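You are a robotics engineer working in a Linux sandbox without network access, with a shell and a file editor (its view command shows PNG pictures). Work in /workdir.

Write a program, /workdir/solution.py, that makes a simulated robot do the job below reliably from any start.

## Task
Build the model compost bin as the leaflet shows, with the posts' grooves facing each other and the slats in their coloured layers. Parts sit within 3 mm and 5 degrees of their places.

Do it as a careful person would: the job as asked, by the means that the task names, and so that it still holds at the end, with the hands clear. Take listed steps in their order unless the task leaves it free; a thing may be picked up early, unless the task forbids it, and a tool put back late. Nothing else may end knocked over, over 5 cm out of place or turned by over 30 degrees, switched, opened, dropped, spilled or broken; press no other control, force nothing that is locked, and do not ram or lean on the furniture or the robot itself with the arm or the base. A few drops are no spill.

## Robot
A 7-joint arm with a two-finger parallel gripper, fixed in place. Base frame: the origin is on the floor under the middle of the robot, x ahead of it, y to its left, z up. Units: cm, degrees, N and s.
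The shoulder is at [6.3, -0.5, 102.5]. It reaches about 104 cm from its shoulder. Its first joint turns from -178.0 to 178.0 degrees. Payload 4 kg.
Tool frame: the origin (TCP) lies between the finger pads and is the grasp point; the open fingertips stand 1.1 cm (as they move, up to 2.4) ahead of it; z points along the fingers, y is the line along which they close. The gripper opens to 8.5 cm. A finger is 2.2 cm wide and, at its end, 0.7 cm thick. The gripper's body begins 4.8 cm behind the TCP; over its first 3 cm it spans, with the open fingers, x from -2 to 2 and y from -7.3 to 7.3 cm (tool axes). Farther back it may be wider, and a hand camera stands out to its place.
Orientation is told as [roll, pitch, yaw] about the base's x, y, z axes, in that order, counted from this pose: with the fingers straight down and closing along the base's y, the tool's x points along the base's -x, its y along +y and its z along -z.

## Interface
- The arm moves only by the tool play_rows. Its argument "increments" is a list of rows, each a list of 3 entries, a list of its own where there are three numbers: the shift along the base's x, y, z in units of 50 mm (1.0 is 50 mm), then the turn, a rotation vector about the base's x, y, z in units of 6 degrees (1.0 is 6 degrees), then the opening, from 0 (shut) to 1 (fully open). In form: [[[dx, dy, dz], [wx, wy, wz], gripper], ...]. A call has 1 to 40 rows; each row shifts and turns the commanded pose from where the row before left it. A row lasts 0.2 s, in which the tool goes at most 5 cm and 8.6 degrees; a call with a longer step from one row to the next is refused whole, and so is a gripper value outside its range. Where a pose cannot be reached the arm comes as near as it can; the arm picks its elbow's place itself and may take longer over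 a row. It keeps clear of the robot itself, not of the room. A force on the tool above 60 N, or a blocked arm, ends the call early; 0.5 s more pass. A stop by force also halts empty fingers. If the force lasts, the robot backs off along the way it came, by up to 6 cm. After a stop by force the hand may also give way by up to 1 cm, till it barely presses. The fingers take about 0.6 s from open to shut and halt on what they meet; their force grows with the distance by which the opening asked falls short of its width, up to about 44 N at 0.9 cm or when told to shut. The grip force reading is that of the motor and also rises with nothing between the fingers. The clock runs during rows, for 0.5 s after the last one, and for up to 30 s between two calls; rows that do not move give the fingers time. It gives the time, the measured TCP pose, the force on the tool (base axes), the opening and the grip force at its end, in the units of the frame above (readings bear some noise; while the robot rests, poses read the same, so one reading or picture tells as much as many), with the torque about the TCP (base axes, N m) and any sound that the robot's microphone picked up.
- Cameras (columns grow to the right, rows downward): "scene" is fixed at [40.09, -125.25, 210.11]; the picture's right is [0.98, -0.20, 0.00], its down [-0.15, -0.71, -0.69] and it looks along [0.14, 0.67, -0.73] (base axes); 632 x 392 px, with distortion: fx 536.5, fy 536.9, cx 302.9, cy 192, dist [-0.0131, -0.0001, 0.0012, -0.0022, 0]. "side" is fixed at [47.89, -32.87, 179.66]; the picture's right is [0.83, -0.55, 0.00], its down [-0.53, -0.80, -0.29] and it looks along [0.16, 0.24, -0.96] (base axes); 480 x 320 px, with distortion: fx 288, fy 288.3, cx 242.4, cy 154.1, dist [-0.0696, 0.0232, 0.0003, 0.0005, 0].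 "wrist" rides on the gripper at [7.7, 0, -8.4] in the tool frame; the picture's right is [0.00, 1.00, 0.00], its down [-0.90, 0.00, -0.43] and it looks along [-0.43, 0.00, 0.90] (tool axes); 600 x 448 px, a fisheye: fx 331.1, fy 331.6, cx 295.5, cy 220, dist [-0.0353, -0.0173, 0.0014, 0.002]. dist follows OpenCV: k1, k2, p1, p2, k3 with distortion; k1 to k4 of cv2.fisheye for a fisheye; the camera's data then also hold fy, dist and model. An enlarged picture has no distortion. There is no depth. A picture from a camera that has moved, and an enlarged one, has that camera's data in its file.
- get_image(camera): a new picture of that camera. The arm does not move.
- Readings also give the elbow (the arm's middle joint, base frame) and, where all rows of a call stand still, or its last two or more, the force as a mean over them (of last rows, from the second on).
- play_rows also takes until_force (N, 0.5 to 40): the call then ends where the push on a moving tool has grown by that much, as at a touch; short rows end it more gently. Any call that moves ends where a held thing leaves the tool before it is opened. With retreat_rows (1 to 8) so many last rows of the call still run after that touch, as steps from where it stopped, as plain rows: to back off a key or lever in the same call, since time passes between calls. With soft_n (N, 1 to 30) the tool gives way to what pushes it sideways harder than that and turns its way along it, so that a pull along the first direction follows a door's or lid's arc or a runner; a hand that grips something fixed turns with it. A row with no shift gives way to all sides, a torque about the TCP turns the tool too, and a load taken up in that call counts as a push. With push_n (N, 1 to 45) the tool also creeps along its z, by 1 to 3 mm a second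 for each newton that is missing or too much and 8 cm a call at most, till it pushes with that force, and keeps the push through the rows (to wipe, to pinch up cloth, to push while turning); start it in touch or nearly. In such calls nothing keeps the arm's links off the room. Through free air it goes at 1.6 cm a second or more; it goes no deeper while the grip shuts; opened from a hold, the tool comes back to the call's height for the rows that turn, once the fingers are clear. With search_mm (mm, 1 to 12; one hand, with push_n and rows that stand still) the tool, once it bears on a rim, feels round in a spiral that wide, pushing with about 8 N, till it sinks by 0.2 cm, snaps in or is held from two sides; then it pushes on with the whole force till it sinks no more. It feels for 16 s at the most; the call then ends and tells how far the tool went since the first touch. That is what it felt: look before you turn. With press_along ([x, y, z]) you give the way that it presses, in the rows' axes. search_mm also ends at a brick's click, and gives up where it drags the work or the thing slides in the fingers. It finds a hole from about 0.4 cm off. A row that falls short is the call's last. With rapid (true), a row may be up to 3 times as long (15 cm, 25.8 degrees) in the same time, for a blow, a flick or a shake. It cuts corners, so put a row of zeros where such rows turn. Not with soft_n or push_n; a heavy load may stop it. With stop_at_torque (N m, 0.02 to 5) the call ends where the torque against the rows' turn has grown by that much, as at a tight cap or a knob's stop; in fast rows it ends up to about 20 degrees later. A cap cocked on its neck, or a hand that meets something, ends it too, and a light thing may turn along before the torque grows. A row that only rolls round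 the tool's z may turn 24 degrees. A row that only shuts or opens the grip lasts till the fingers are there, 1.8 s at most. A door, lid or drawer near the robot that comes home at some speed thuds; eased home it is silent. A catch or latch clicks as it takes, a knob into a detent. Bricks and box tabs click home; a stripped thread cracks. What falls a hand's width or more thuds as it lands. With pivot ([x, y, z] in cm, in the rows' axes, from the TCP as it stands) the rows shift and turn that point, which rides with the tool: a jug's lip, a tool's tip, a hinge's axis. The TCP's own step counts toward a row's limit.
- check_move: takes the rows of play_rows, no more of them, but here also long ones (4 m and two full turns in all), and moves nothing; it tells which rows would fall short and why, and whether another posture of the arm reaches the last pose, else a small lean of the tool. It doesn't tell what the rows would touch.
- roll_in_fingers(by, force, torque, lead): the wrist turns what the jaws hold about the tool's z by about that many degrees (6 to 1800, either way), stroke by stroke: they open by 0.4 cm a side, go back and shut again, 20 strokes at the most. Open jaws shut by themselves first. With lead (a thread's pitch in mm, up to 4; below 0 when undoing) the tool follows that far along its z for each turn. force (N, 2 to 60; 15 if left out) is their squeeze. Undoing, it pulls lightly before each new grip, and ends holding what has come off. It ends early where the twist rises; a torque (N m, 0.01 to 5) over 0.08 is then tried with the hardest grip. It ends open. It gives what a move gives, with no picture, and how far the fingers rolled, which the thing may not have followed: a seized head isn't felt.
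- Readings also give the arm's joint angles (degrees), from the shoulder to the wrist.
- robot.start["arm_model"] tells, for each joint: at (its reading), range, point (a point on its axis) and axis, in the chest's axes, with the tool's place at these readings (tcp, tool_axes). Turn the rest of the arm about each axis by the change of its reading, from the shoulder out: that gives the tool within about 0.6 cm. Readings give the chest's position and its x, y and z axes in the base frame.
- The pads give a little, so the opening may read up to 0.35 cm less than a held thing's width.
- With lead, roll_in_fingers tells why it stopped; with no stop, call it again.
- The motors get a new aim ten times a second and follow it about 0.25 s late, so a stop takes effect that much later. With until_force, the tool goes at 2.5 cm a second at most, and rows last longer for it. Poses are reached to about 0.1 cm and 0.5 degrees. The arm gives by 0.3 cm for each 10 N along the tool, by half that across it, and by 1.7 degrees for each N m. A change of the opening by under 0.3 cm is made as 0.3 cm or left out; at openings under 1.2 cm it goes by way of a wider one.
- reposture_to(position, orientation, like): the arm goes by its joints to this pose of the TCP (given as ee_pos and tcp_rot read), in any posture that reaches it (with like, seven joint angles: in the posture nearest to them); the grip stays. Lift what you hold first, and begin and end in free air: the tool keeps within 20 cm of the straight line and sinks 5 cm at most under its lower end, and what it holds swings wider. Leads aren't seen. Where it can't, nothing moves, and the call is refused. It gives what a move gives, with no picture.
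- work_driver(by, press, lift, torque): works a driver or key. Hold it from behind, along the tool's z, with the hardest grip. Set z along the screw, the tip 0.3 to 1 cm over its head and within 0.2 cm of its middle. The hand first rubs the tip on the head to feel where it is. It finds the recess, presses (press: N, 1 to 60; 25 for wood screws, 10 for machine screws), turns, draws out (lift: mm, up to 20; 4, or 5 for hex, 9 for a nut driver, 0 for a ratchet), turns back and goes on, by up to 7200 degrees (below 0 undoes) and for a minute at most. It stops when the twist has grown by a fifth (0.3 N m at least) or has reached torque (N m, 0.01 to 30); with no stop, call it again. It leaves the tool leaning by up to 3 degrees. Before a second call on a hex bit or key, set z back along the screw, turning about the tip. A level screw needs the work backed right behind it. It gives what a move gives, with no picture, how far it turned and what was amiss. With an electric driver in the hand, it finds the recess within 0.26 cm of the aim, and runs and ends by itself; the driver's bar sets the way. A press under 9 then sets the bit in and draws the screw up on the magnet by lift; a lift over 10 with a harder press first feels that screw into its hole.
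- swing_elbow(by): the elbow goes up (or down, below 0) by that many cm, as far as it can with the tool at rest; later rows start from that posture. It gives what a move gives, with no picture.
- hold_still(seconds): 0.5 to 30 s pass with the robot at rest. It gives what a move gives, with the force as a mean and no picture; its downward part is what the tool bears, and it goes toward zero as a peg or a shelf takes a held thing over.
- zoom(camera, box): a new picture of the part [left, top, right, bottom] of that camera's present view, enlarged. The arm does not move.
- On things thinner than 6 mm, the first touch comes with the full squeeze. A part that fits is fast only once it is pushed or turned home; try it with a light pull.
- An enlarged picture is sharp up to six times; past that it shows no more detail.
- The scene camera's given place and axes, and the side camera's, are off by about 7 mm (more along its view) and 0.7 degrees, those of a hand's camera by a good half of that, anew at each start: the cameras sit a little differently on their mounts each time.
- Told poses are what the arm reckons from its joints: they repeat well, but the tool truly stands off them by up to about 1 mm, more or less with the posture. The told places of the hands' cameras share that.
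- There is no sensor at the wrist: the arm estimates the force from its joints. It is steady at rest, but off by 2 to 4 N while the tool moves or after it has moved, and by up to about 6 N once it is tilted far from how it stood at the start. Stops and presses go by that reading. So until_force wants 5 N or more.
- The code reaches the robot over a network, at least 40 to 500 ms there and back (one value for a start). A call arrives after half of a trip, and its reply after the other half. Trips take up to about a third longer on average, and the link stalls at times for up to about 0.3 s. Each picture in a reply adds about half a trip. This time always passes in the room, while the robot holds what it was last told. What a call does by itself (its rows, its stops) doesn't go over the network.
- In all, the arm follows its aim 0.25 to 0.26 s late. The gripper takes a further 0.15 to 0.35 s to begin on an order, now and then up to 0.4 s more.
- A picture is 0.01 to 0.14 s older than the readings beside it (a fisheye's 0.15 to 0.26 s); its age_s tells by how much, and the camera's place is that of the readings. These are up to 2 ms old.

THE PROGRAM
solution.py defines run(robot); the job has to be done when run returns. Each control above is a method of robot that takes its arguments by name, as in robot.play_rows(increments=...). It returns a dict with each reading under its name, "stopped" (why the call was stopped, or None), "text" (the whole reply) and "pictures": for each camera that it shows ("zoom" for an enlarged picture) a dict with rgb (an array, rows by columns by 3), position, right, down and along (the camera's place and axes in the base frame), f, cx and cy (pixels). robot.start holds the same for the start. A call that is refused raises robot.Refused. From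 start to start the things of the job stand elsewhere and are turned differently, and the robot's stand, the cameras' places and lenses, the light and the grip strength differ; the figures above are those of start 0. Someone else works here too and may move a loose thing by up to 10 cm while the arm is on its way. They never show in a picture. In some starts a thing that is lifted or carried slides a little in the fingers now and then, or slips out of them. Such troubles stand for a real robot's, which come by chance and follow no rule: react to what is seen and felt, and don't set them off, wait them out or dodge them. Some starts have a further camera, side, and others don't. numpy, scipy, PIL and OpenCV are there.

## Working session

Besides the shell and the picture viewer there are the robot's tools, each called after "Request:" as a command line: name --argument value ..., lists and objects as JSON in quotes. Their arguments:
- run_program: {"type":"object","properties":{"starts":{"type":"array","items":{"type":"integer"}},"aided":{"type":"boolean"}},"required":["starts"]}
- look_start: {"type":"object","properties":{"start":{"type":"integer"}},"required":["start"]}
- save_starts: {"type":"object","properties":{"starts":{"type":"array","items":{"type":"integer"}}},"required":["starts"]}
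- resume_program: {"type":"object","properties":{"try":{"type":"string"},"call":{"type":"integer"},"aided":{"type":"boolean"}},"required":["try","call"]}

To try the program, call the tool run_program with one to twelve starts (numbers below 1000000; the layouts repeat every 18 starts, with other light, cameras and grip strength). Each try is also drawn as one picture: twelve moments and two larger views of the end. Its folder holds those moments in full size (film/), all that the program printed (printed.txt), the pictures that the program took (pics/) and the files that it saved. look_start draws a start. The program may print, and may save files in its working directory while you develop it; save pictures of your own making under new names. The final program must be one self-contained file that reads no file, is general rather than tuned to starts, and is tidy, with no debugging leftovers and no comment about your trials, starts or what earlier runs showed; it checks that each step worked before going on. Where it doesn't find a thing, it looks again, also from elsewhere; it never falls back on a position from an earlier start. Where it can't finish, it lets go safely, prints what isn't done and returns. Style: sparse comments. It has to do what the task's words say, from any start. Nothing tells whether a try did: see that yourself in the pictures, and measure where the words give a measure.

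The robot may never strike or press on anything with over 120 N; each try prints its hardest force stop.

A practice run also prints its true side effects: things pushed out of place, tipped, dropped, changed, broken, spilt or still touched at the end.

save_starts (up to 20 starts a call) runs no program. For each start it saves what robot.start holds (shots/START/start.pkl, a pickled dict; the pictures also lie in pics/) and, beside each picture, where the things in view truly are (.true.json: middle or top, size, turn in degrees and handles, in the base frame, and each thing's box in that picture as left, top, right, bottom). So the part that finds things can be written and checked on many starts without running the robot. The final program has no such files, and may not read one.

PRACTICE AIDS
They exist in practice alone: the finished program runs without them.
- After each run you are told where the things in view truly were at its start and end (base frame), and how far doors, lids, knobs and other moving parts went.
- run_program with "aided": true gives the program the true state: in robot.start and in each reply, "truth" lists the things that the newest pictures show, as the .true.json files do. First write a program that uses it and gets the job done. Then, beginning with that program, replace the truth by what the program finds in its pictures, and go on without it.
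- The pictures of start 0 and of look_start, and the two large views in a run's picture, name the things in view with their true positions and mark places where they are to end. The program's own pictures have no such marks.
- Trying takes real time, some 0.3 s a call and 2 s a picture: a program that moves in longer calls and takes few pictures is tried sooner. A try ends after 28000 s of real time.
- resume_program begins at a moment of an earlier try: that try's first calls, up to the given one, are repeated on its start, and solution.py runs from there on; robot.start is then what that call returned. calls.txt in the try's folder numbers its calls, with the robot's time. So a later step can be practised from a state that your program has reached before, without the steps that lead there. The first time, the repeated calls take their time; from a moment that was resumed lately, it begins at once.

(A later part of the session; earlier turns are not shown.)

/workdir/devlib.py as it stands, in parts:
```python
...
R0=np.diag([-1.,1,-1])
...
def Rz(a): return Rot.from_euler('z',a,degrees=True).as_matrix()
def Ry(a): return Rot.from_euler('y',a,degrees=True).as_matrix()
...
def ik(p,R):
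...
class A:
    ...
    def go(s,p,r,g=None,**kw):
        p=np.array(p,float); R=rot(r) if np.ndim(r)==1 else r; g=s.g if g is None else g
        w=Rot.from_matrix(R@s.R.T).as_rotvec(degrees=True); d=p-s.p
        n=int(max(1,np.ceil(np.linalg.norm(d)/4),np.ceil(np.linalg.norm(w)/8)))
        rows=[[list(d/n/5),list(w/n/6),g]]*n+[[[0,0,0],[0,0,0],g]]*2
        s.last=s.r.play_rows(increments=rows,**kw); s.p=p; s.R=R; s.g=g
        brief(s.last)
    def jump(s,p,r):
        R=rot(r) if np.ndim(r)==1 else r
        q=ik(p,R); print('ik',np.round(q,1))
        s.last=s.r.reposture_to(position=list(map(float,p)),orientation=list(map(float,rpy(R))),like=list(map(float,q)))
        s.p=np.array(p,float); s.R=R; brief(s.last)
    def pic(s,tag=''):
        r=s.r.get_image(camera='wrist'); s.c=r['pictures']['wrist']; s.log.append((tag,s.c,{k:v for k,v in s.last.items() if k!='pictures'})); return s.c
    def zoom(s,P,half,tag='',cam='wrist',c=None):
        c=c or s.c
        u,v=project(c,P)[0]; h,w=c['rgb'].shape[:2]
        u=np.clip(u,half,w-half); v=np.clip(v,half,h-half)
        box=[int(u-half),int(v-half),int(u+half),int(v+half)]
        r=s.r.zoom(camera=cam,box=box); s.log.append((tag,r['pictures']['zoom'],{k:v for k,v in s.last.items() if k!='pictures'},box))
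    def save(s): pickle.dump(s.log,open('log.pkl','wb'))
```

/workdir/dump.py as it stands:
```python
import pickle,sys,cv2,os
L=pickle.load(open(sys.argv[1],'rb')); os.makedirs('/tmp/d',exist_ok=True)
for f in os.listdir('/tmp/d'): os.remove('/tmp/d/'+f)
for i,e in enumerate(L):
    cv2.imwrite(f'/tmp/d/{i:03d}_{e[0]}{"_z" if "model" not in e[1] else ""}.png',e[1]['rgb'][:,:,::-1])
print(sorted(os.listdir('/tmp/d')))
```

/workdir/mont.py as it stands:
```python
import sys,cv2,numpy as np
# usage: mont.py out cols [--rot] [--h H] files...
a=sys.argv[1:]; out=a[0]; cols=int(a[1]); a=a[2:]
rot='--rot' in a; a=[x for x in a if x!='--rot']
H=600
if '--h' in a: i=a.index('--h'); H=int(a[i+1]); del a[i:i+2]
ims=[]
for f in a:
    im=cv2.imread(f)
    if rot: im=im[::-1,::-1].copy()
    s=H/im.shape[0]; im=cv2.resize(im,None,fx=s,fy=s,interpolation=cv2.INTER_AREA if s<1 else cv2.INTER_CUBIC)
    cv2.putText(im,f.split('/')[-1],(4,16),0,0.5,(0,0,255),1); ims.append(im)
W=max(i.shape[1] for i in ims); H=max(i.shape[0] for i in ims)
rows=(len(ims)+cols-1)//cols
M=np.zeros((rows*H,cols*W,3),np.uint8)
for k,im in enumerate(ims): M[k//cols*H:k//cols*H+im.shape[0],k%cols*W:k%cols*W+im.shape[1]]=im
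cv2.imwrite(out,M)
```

Request:
run_program --starts '[0]' --aided true

```text
start 0: the program ran to its end; ended at 98 s after 65 calls; force stops 0; side effects: none; picture: runs/005_start0/film.png
truly, at the start (base frame, cm): compost bin base middle [64.1, -9.5, 75.1], turned -94.0 degrees; brown slat middle [73.5, 11.0, 76.0], turned -90.0 degrees; brown slat middle [78.5, 11.0, 76.0], turned -90.0 degrees; brown slat middle [53.5, 11.0, 76.0], turned -90.0 degrees; brown slat middle [58.5, 11.0, 76.0], turned -90.0 degrees; green slat middle [58.5, 26.7, 76.0], turned -90.0 degrees; green slat middle [63.5, 26.7, 76.0], turned -90.0 degrees; green slat middle [68.5, 26.7, 76.0], turned -90.0 degrees; green slat middle [68.5, 11.0, 76.0], turned -90.0 degrees; yellow slat middle [53.5, 26.7, 76.0], turned -90.0 degrees; yellow slat middle [78.5, 26.7, 76.0], turned -90.0 degrees; yellow slat middle [63.5, 11.0, 76.0], turned -90.0 degrees; yellow slat middle [73.5, 26.7, 76.0], turned -90.0 degrees; grooved post middle [53.0, -26.0, 79.9], turned -3.0 degrees; grooved post middle [52.7, -32.8, 79.9], turned -93.0 degrees; grooved post middle [52.3, -39.6, 79.9], turned 177.0 degrees
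truly, at the end (base frame, cm): compost bin base middle [64.1, -9.5, 75.1], turned -94.0 degrees; brown slat middle [73.5, 11.0, 76.0], turned -90.0 degrees; brown slat middle [78.5, 11.0, 76.0], turned -90.0 degrees; brown slat middle [53.5, 11.0, 76.0], turned -90.0 degrees; brown slat middle [58.5, 11.0, 76.0], turned -90.0 degrees; green slat middle [58.5, 26.7, 76.0], turned -90.0 degrees; green slat middle [63.5, 26.7, 76.0], turned -90.0 degrees; green slat middle [68.5, 26.7, 76.0], turned -90.0 degrees; green slat middle [68.5, 11.0, 76.0], turned -90.0 degrees; yellow slat middle [53.5, 26.7, 76.0], turned -90.0 degrees; yellow slat middle [78.5, 26.7, 76.0], turned -90.0 degrees; yellow slat middle [63.5, 11.0, 76.0], turned -90.0 degrees; yellow slat middle [73.5, 26.7, 76.0], turned -90.0 degrees; grooved post middle [53.0, -26.0, 79.9], turned -3.0 degrees; grooved post middle [52.7, -32.8, 79.9], turned -93.0 degrees; grooved post middle [52.3, -39.6, 79.9], turned 177.0 degrees
0.  -0.1] [-1.2, -0.2, -0.1] 22.9
x+.2 [-0.5 -0.3  0.3] [ 0.   0.  -0.1] [-1.2, -0.1, -0.1] 24.1
x+.2 [-0.7 -0.3  0.3] [-0.1  0.  -0.1] [-1.2, -0.1, -0.1] 25.4
x+.2 [0.3 0.6 0.4] [ 0.   0.1 -0.1] [-1.5, -0.8, 1.1] 26.6
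y+.2 [0.3 0.3 0.5] [-0.1  0.  -0.1] [-1.6, -0.8, 1.1] 27.8
y+.2 [0.3 0.1 0.4] [-0.1  0.  -0.1] [-1.6, -0.8, 1.0] 29.0
y+.2 [ 0.3 -0.1  0.4] [-0.1  0.  -0.1] [-1.6, -0.8, 1.0] 30.2
y+.2 [ 0.3 -0.3  0.4] [-0.1  0.  -0.1] [-1.6, -0.8, 1.0] 31.4
y+.2 [ 0.3 -0.5  0.4] [-0.1  0.  -0.1] [-1.5, -0.8, 1.0] 32.7
y+.2 [0.6 0.3 0.5] [-0.1  0.  -0.1] [-1.2, -2.0, -0.4] 33.9
y+.2 [0.6 0.1 0.5] [-0.1  0.  -0.1] [-1.3, -2.0, -0.4] 35.1
y+.2 [ 0.6 -0.1  0.5] [-0.1  0.  -0.1] [-1.3, -2.0, -0.4] 36.3
z-2 [ 0.1  0.  -0.3] [-0.1  0.1 -0.1] [0.5, -1.0, 0.7] 37.5
z-2 [ 0.2  0.  -0.3] [ 0.   0.1 -0.1] [-0.2, -1.6, 1.0] 38.7
z-2 [ 0.1  0.  -0.2] [ 0.   0.1 -0.1] [0.2, -1.8, 1.3] 40.0
z-2 [-0.  -0.1 -0.1] [ 0.   0.1 -0.1] [0.8, -0.5, 1.7] 41.2
z-2 [-0.  -0.1  0. ] [ 0.   0.1 -0.1] [0.5, -1.4, 1.1] 42.4
z-2 [0.1 0.1 0.1] [ 0.   0.1 -0.1] [1.3, -0.4, 1.7] 43.6
z-2 [0.1 0.  0.2] [-0.1  0.1 -0.1] [0.4, -0.9, 1.8] 44.8
z-2 [0.2 0.1 0.1] [ 0.   0.1 -0.1] [0.3, -0.6, 0.4] 46.0
yaw.1 [0.2 0.1 0.2] [-0.1 -0.  -0.2] [0.2, -0.5, 0.5] 47.2
yaw.1 [0.2 0.1 0.2] [-0.   0.1 -0.3] [0.3, -0.6, 0.5] 48.5
yaw.1 [0.2 0.1 0.2] [-0.   0.1  0.1] [0.0, -1.5, 0.3] 49.7
yaw.1 [0.2 0.1 0.2] [-0.1  0.1  0. ] [0.0, -1.4, 0.3] 50.9
hold [0.2 0.1 0.2] [-0.1  0.1  0. ] [0.1, -1.4, 0.3] 53.5
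hold [0.2 0.1 0.2] [-0.   0.1  0. ] [0.1, -1.5, 0.3] 56.1
hold [0.2 0.1 0.2] [-0.1  0.1  0. ] [0.1, -1.4, 0.2] 58.7
slow [-0.2  0.  -0.3] [-0.   0.1  0. ] [-0.2, -1.1, -0.3] 60.3
slow [ 0.1  0.2 -0.3] [-0.   0.1  0. ] [-0.4, -0.8, 1.1] 61.9
slow [-0.2  0.   0.4] [-0.   0.1  0. ] [0.0, -0.1, 0.8] 63.5
slow [0.3 0.  0.1] [-0.   0.1  0. ] [-0.8, -0.7, 1.4] 65.2
slow [-0.   0.1  0.5] [-0.   0.1  0. ] [-0.5, -0.9, 0.9] 66.8
time_s: 66.8
ee_pos: [57.16, -9.33, 90.95]
tcp_rot: [0.0, -0.1, -179.6]
force: [-0.5, -0.9, 0.9]
wrist_torque: [0.3, -0.09, 0.09]
grip_width: 8.52
finger_force: 0.1
joint angles: [-10.5, 35.4, -0.2, 82.9, 0.2, 61.8, 10.7]
elbow: [29.89, -5.0, 136.82]
joints allow a turn about the tool's z of: [230.0, -210.0]
chest position: [-0.01, 0.01, 102.48]
chest axes: [[1.0, 0.0, 0.0], [0.0, 1.0, 0.0], [0.0, 0.0, 1.0]]
27.485517263412476
ik [ -2.6  37.3   0.   66.   39.5  85.6 -14.8]
ik [-2.6 37.3  0.  66.  39.5 85.6 75.2]
ik [ -2.6  37.3   0.   66.   39.5  85.6 -14.8]
ik [-2.6 37.3  0.  66.  39.5 85.6 75.2]
```

```bash
cd /workdir; cat runs/005_start0/printed.txt; python3 dump.py runs/005_start0/log.pkl; cd /tmp/d; python3 /workdir/mont.py /workdir/view/a.png 2 --h 600 *hand*
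```

```text
ik [-10.6  32.8   0.   79.5  -0.   67.8  10.6]
jump [-0.4 -0.4  0. ] [ 0.   0.1 -0.2] [0.7, 0.4, 0.2] 7.2
up [ 0.  -0.5  0.1] [-0.1  0.  -0.1] [-2.3, -0.8, -1.4] 8.4
down [-0.2 -0.4  0.2] [ 0.   0.1 -0.1] [0.0, -0.1, 0.7] 9.6
up [-0.4 -0.3  0. ] [-0.1  0.  -0.1] [-0.1, -1.6, -2.1] 10.8
down [-0.3 -0.3 -0.2] [ 0.   0.1 -0.1] [2.1, -1.3, 1.9] 12.0
up [-0.4 -0.3 -0.4] [-0.1  0.  -0.1] [0.8, -0.8, -2.1] 13.2
down [-0.3 -0.3 -0.1] [-0.1  0.1 -0.1] [0.8, -0.6, 1.6] 14.4
up [-0.4  0.  -0.2] [-0.1  0.  -0.1] [-0.1, -1.2, -1.3] 15.6
down [-0.3  0.   0.4] [-0.1  0.1 -0.1] [-0.6, -0.5, 0.2] 16.9
x+.2 [-0.5  0.   0.5] [-0.1  0.  -0.1] [-0.6, -0.5, 0.2] 18.1
x+.2 [ 0.3 -0.4  0.3] [-0.1  0.1 -0.1] [-1.1, -0.1, -0.2] 19.3
x+.2 [ 0.1 -0.4  0.4] [-0.1  0.  -0.1] [-1.2, -0.1, -0.1] 20.5
x+.2 [-0.1 -0.4  0.3] [-0.1  0.  -0.1] [-1.2, -0.2, -0.1] 21.7
x+.2 [-0.3 -0.4  0.3] [-0.1  0.  -0.1] [-1.2, -0.2, -0.1] 22.9
x+.2 [-0.5 -0.3  0.3] [ 0.   0.  -0.1] [-1.2, -0.1, -0.1] 24.1
x+.2 [-0.7 -0.3  0.3] [-0.1  0.  -0.1] [-1.2, -0.1, -0.1] 25.4
x+.2 [0.3 0.6 0.4] [ 0.   0.1 -0.1] [-1.5, -0.8, 1.1] 26.6
y+.2 [0.3 0.3 0.5] [-0.1  0.  -0.1] [-1.6, -0.8, 1.1] 27.8
y+.2 [0.3 0.1 0.4] [-0.1  0.  -0.1] [-1.6, -0.8, 1.0] 29.0
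y+.2 [ 0.3 -0.1  0.4] [-0.1  0.  -0.1] [-1.6, -0.8, 1.0] 30.2
y+.2 [ 0.3 -0.3  0.4] [-0.1  0.  -0.1] [-1.6, -0.8, 1.0] 31.4
y+.2 [ 0.3 -0.5  0.4] [-0.1  0.  -0.1] [-1.5, -0.8, 1.0] 32.7
y+.2 [0.6 0.3 0.5] [-0.1  0.  -0.1] [-1.2, -2.0, -0.4] 33.9
y+.2 [0.6 0.1 0.5] [-0.1  0.  -0.1] [-1.3, -2.0, -0.4] 35.1
y+.2 [ 0.6 -0.1  0.5] [-0.1  0.  -0.1] [-1.3, -2.0, -0.4] 36.3
z-2 [ 0.1  0.  -0.3] [-0.1  0.1 -0.1] [0.5, -1.0, 0.7] 37.5
z-2 [ 0.2  0.  -0.3] [ 0.   0.1 -0.1] [-0.2, -1.6, 1.0] 38.7
z-2 [ 0.1  0.  -0.2] [ 0.   0.1 -0.1] [0.2, -1.8, 1.3] 40.0
z-2 [-0.  -0.1 -0.1] [ 0.   0.1 -0.1] [0.8, -0.5, 1.7] 41.2
z-2 [-0.  -0.1  0. ] [ 0.   0.1 -0.1] [0.5, -1.4, 1.1] 42.4
z-2 [0.1 0.1 0.1] [ 0.   0.1 -0.1] [1.3, -0.4, 1.7] 43.6
z-2 [0.1 0.  0.2] [-0.1  0.1 -0.1] [0.4, -0.9, 1.8] 44.8
z-2 [0.2 0.1 0.1] [ 0.   0.1 -0.1] [0.3, -0.6, 0.4] 46.0
yaw.1 [0.2 0.1 0.2] [-0.1 -0.  -0.2] [0.2, -0.5, 0.5] 47.2
yaw.1 [0.2 0.1 0.2] [-0.   0.1 -0.3] [0.3, -0.6, 0.5] 48.5
yaw.1 [0.2 0.1 0.2] [-0.   0.1  0.1] [0.0, -1.5, 0.3] 49.7
yaw.1 [0.2 0.1 0.2] [-0.1  0.1  0. ] [0.0, -1.4, 0.3] 50.9
hold [0.2 0.1 0.2] [-0.1  0.1  0. ] [0.1, -1.4, 0.3] 53.5
hold [0.2 0.1 0.2] [-0.   0.1  0. ] [0.1, -1.5, 0.3] 56.1
hold [0.2 0.1 0.2] [-0.1  0.1  0. ] [0.1, -1.4, 0.2] 58.7
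slow [-0.2  0.  -0.3] [-0.   0.1  0. ] [-0.2, -1.1, -0.3] 60.3
slow [ 0.1  0.2 -0.3] [-0.   0.1  0. ] [-0.4, -0.8, 1.1] 61.9
slow [-0.2  0.   0.4] [-0.   0.1  0. ] [0.0, -0.1, 0.8] 63.5
slow [0.3 0.  0.1] [-0.   0.1  0. ] [-0.8, -0.7, 1.4] 65.2
slow [-0.   0.1  0.5] [-0.   0.1  0. ] [-0.5, -0.9, 0.9] 66.8
time_s: 66.8
ee_pos: [57.16, -9.33, 90.95]
tcp_rot: [0.0, -0.1, -179.6]
force: [-0.5, -0.9, 0.9]
wrist_torque: [0.3, -0.09, 0.09]
grip_width: 8.52
finger_force: 0.1
joint angles: [-10.5, 35.4, -0.2, 82.9, 0.2, 61.8, 10.7]
elbow: [29.89, -5.0, 136.82]
joints allow a turn about the tool's z of: [230.0, -210.0]
chest position: [-0.01, 0.01, 102.48]
chest axes: [[1.0, 0.0, 0.0], [0.0, 1.0, 0.0], [0.0, 0.0, 1.0]]
27.485517263412476
ik [ -2.6  37.3   0.   66.   39.5  85.6 -14.8]
ik [-2.6 37.3  0.  66.  39.5 85.6 75.2]
ik [ -2.6  37.3   0.   66.   39.5  85.6 -14.8]
ik [-2.6 37.3  0.  66.  39.5 85.6 75.2]
['000_w.png', '001_hand_z.png', '002_w.png', '003_hand_z.png', '004_w.png', '005_hand_z.png', '006_w.png', '007_hand_z.png']
```

View /workdir/view/a.png

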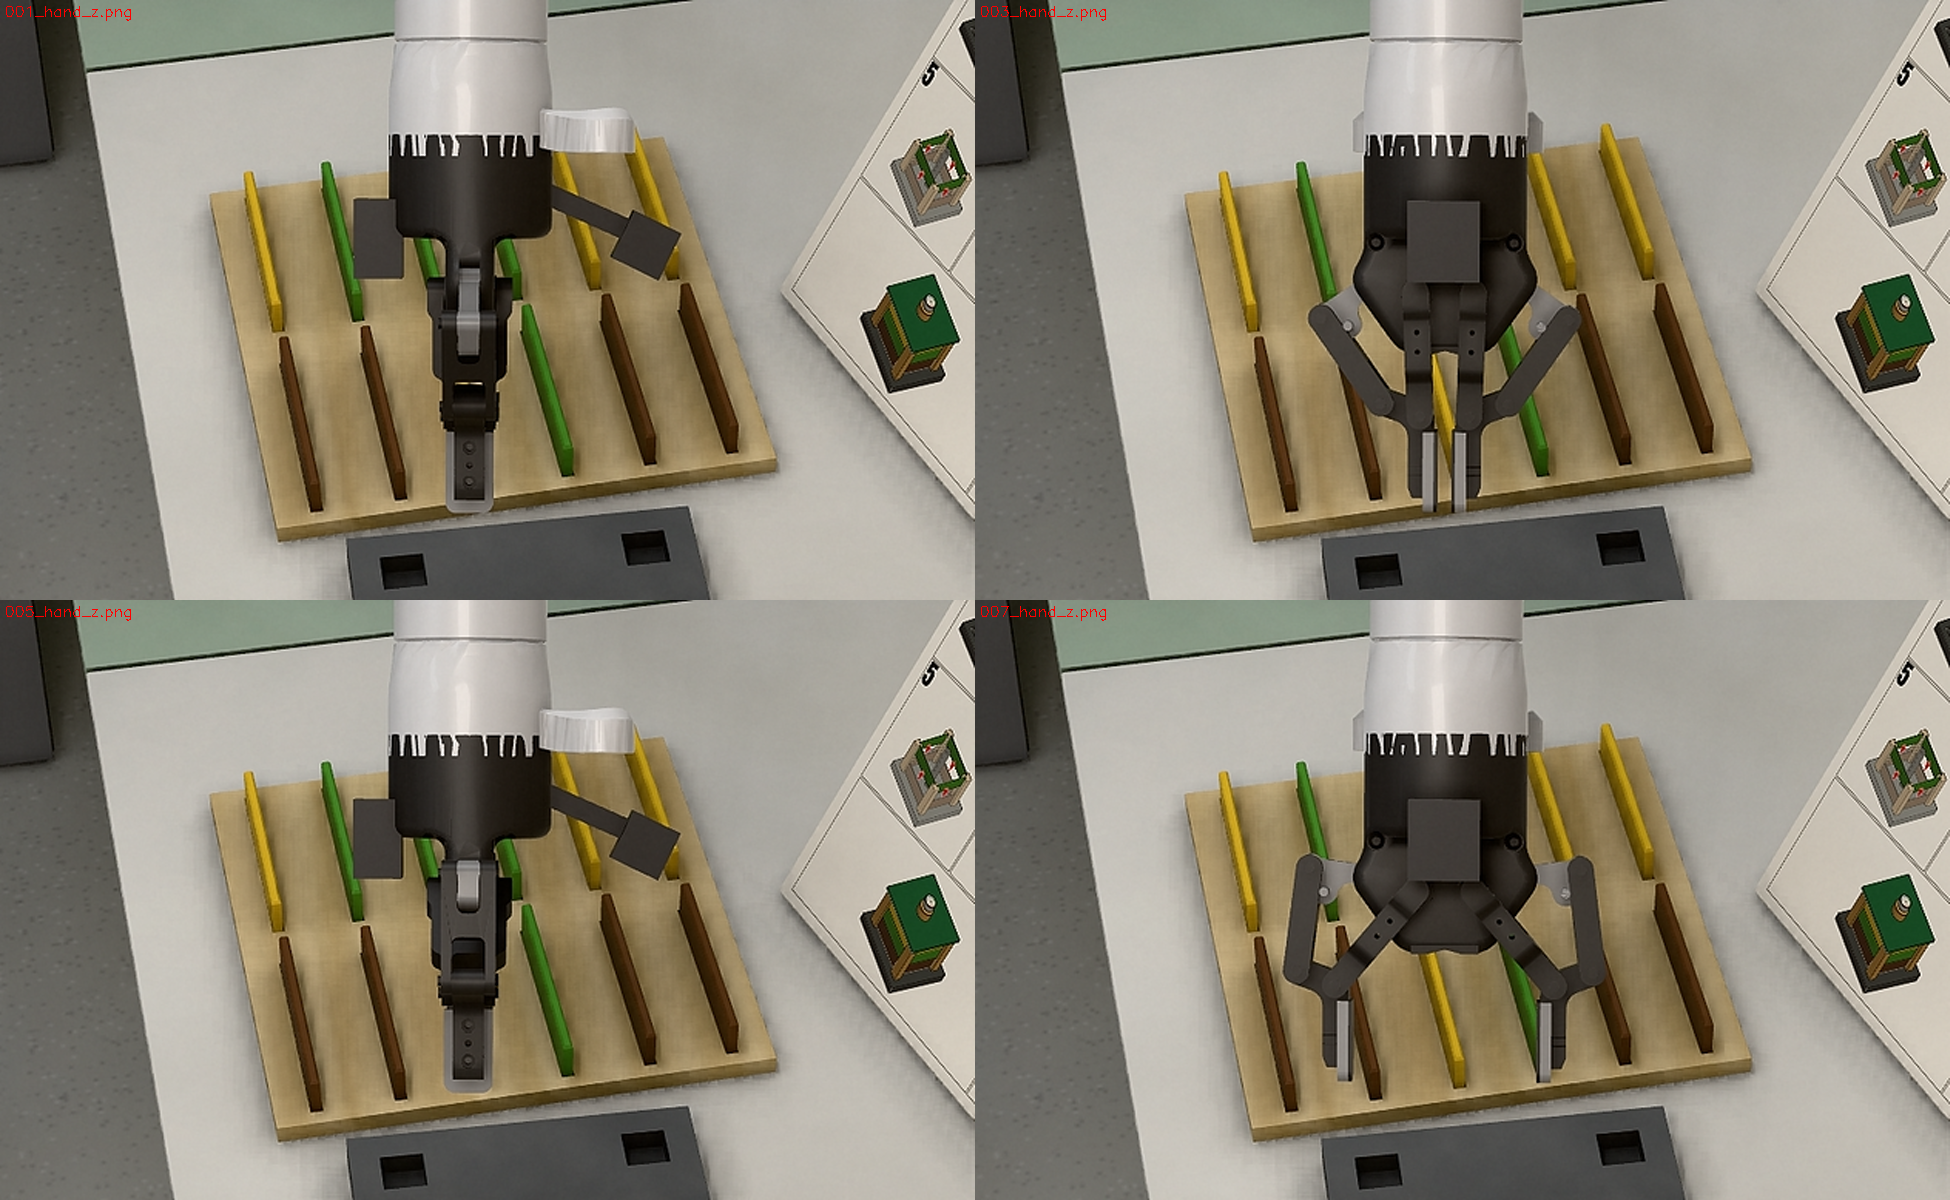

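```bash
cd /workdir
cat devlib.py > solution.py; cat >> solution.py <<'E'
def frame(h,lean): return Rz(h-180)@R0@Ry(lean)
def run(robot):
    global brief
    def brief(r): pass
    a=A(robot)
    t=[t for t in robot.start['truth'] if 'base' in t['name']]
    for az in (25,-8,-38):
        p=np.array([6,0,120])+Rz(az)@[47,0,0]
        a.jump(p,frame(az*0.5,10)); a.go(a.p,a.R); a.pic('survey')
        tr=robot.get_image(camera='wrist')['truth'] if not t else []
        t=t or [t for t in tr if 'base' in t['name']]
    B=np.array(t[0]['centre'])+[0,0,1.1]; az=np.degrees(np.arctan2(B[1],B[0]-6))
    for h,lean,side,dist in ((0,22,0,34),(0,8,9,32),(0,8,-9,32),(80,15,0,31),(140,-3,0,29),(-80,15,0,31)):
        R=frame(az+h,lean)
        for d in np.arange(dist,20,-1):
            p=B-R@(d*np.array([-0.19,0,0.98])+[7.7,side,-8.4])
            q=ik(p,R)
            if q is not None and q[3]>15 and abs(q[5])<113: break
        else: continue
        a.jump(p,R); a.go(a.p,a.R); a.pic('cal'); a.zoom(B,150,'cal')
    a.log.append(('truth',{'rgb':np.zeros((4,4,3),np.uint8)},t))
    a.save()
E
```

```text
(no output)
```

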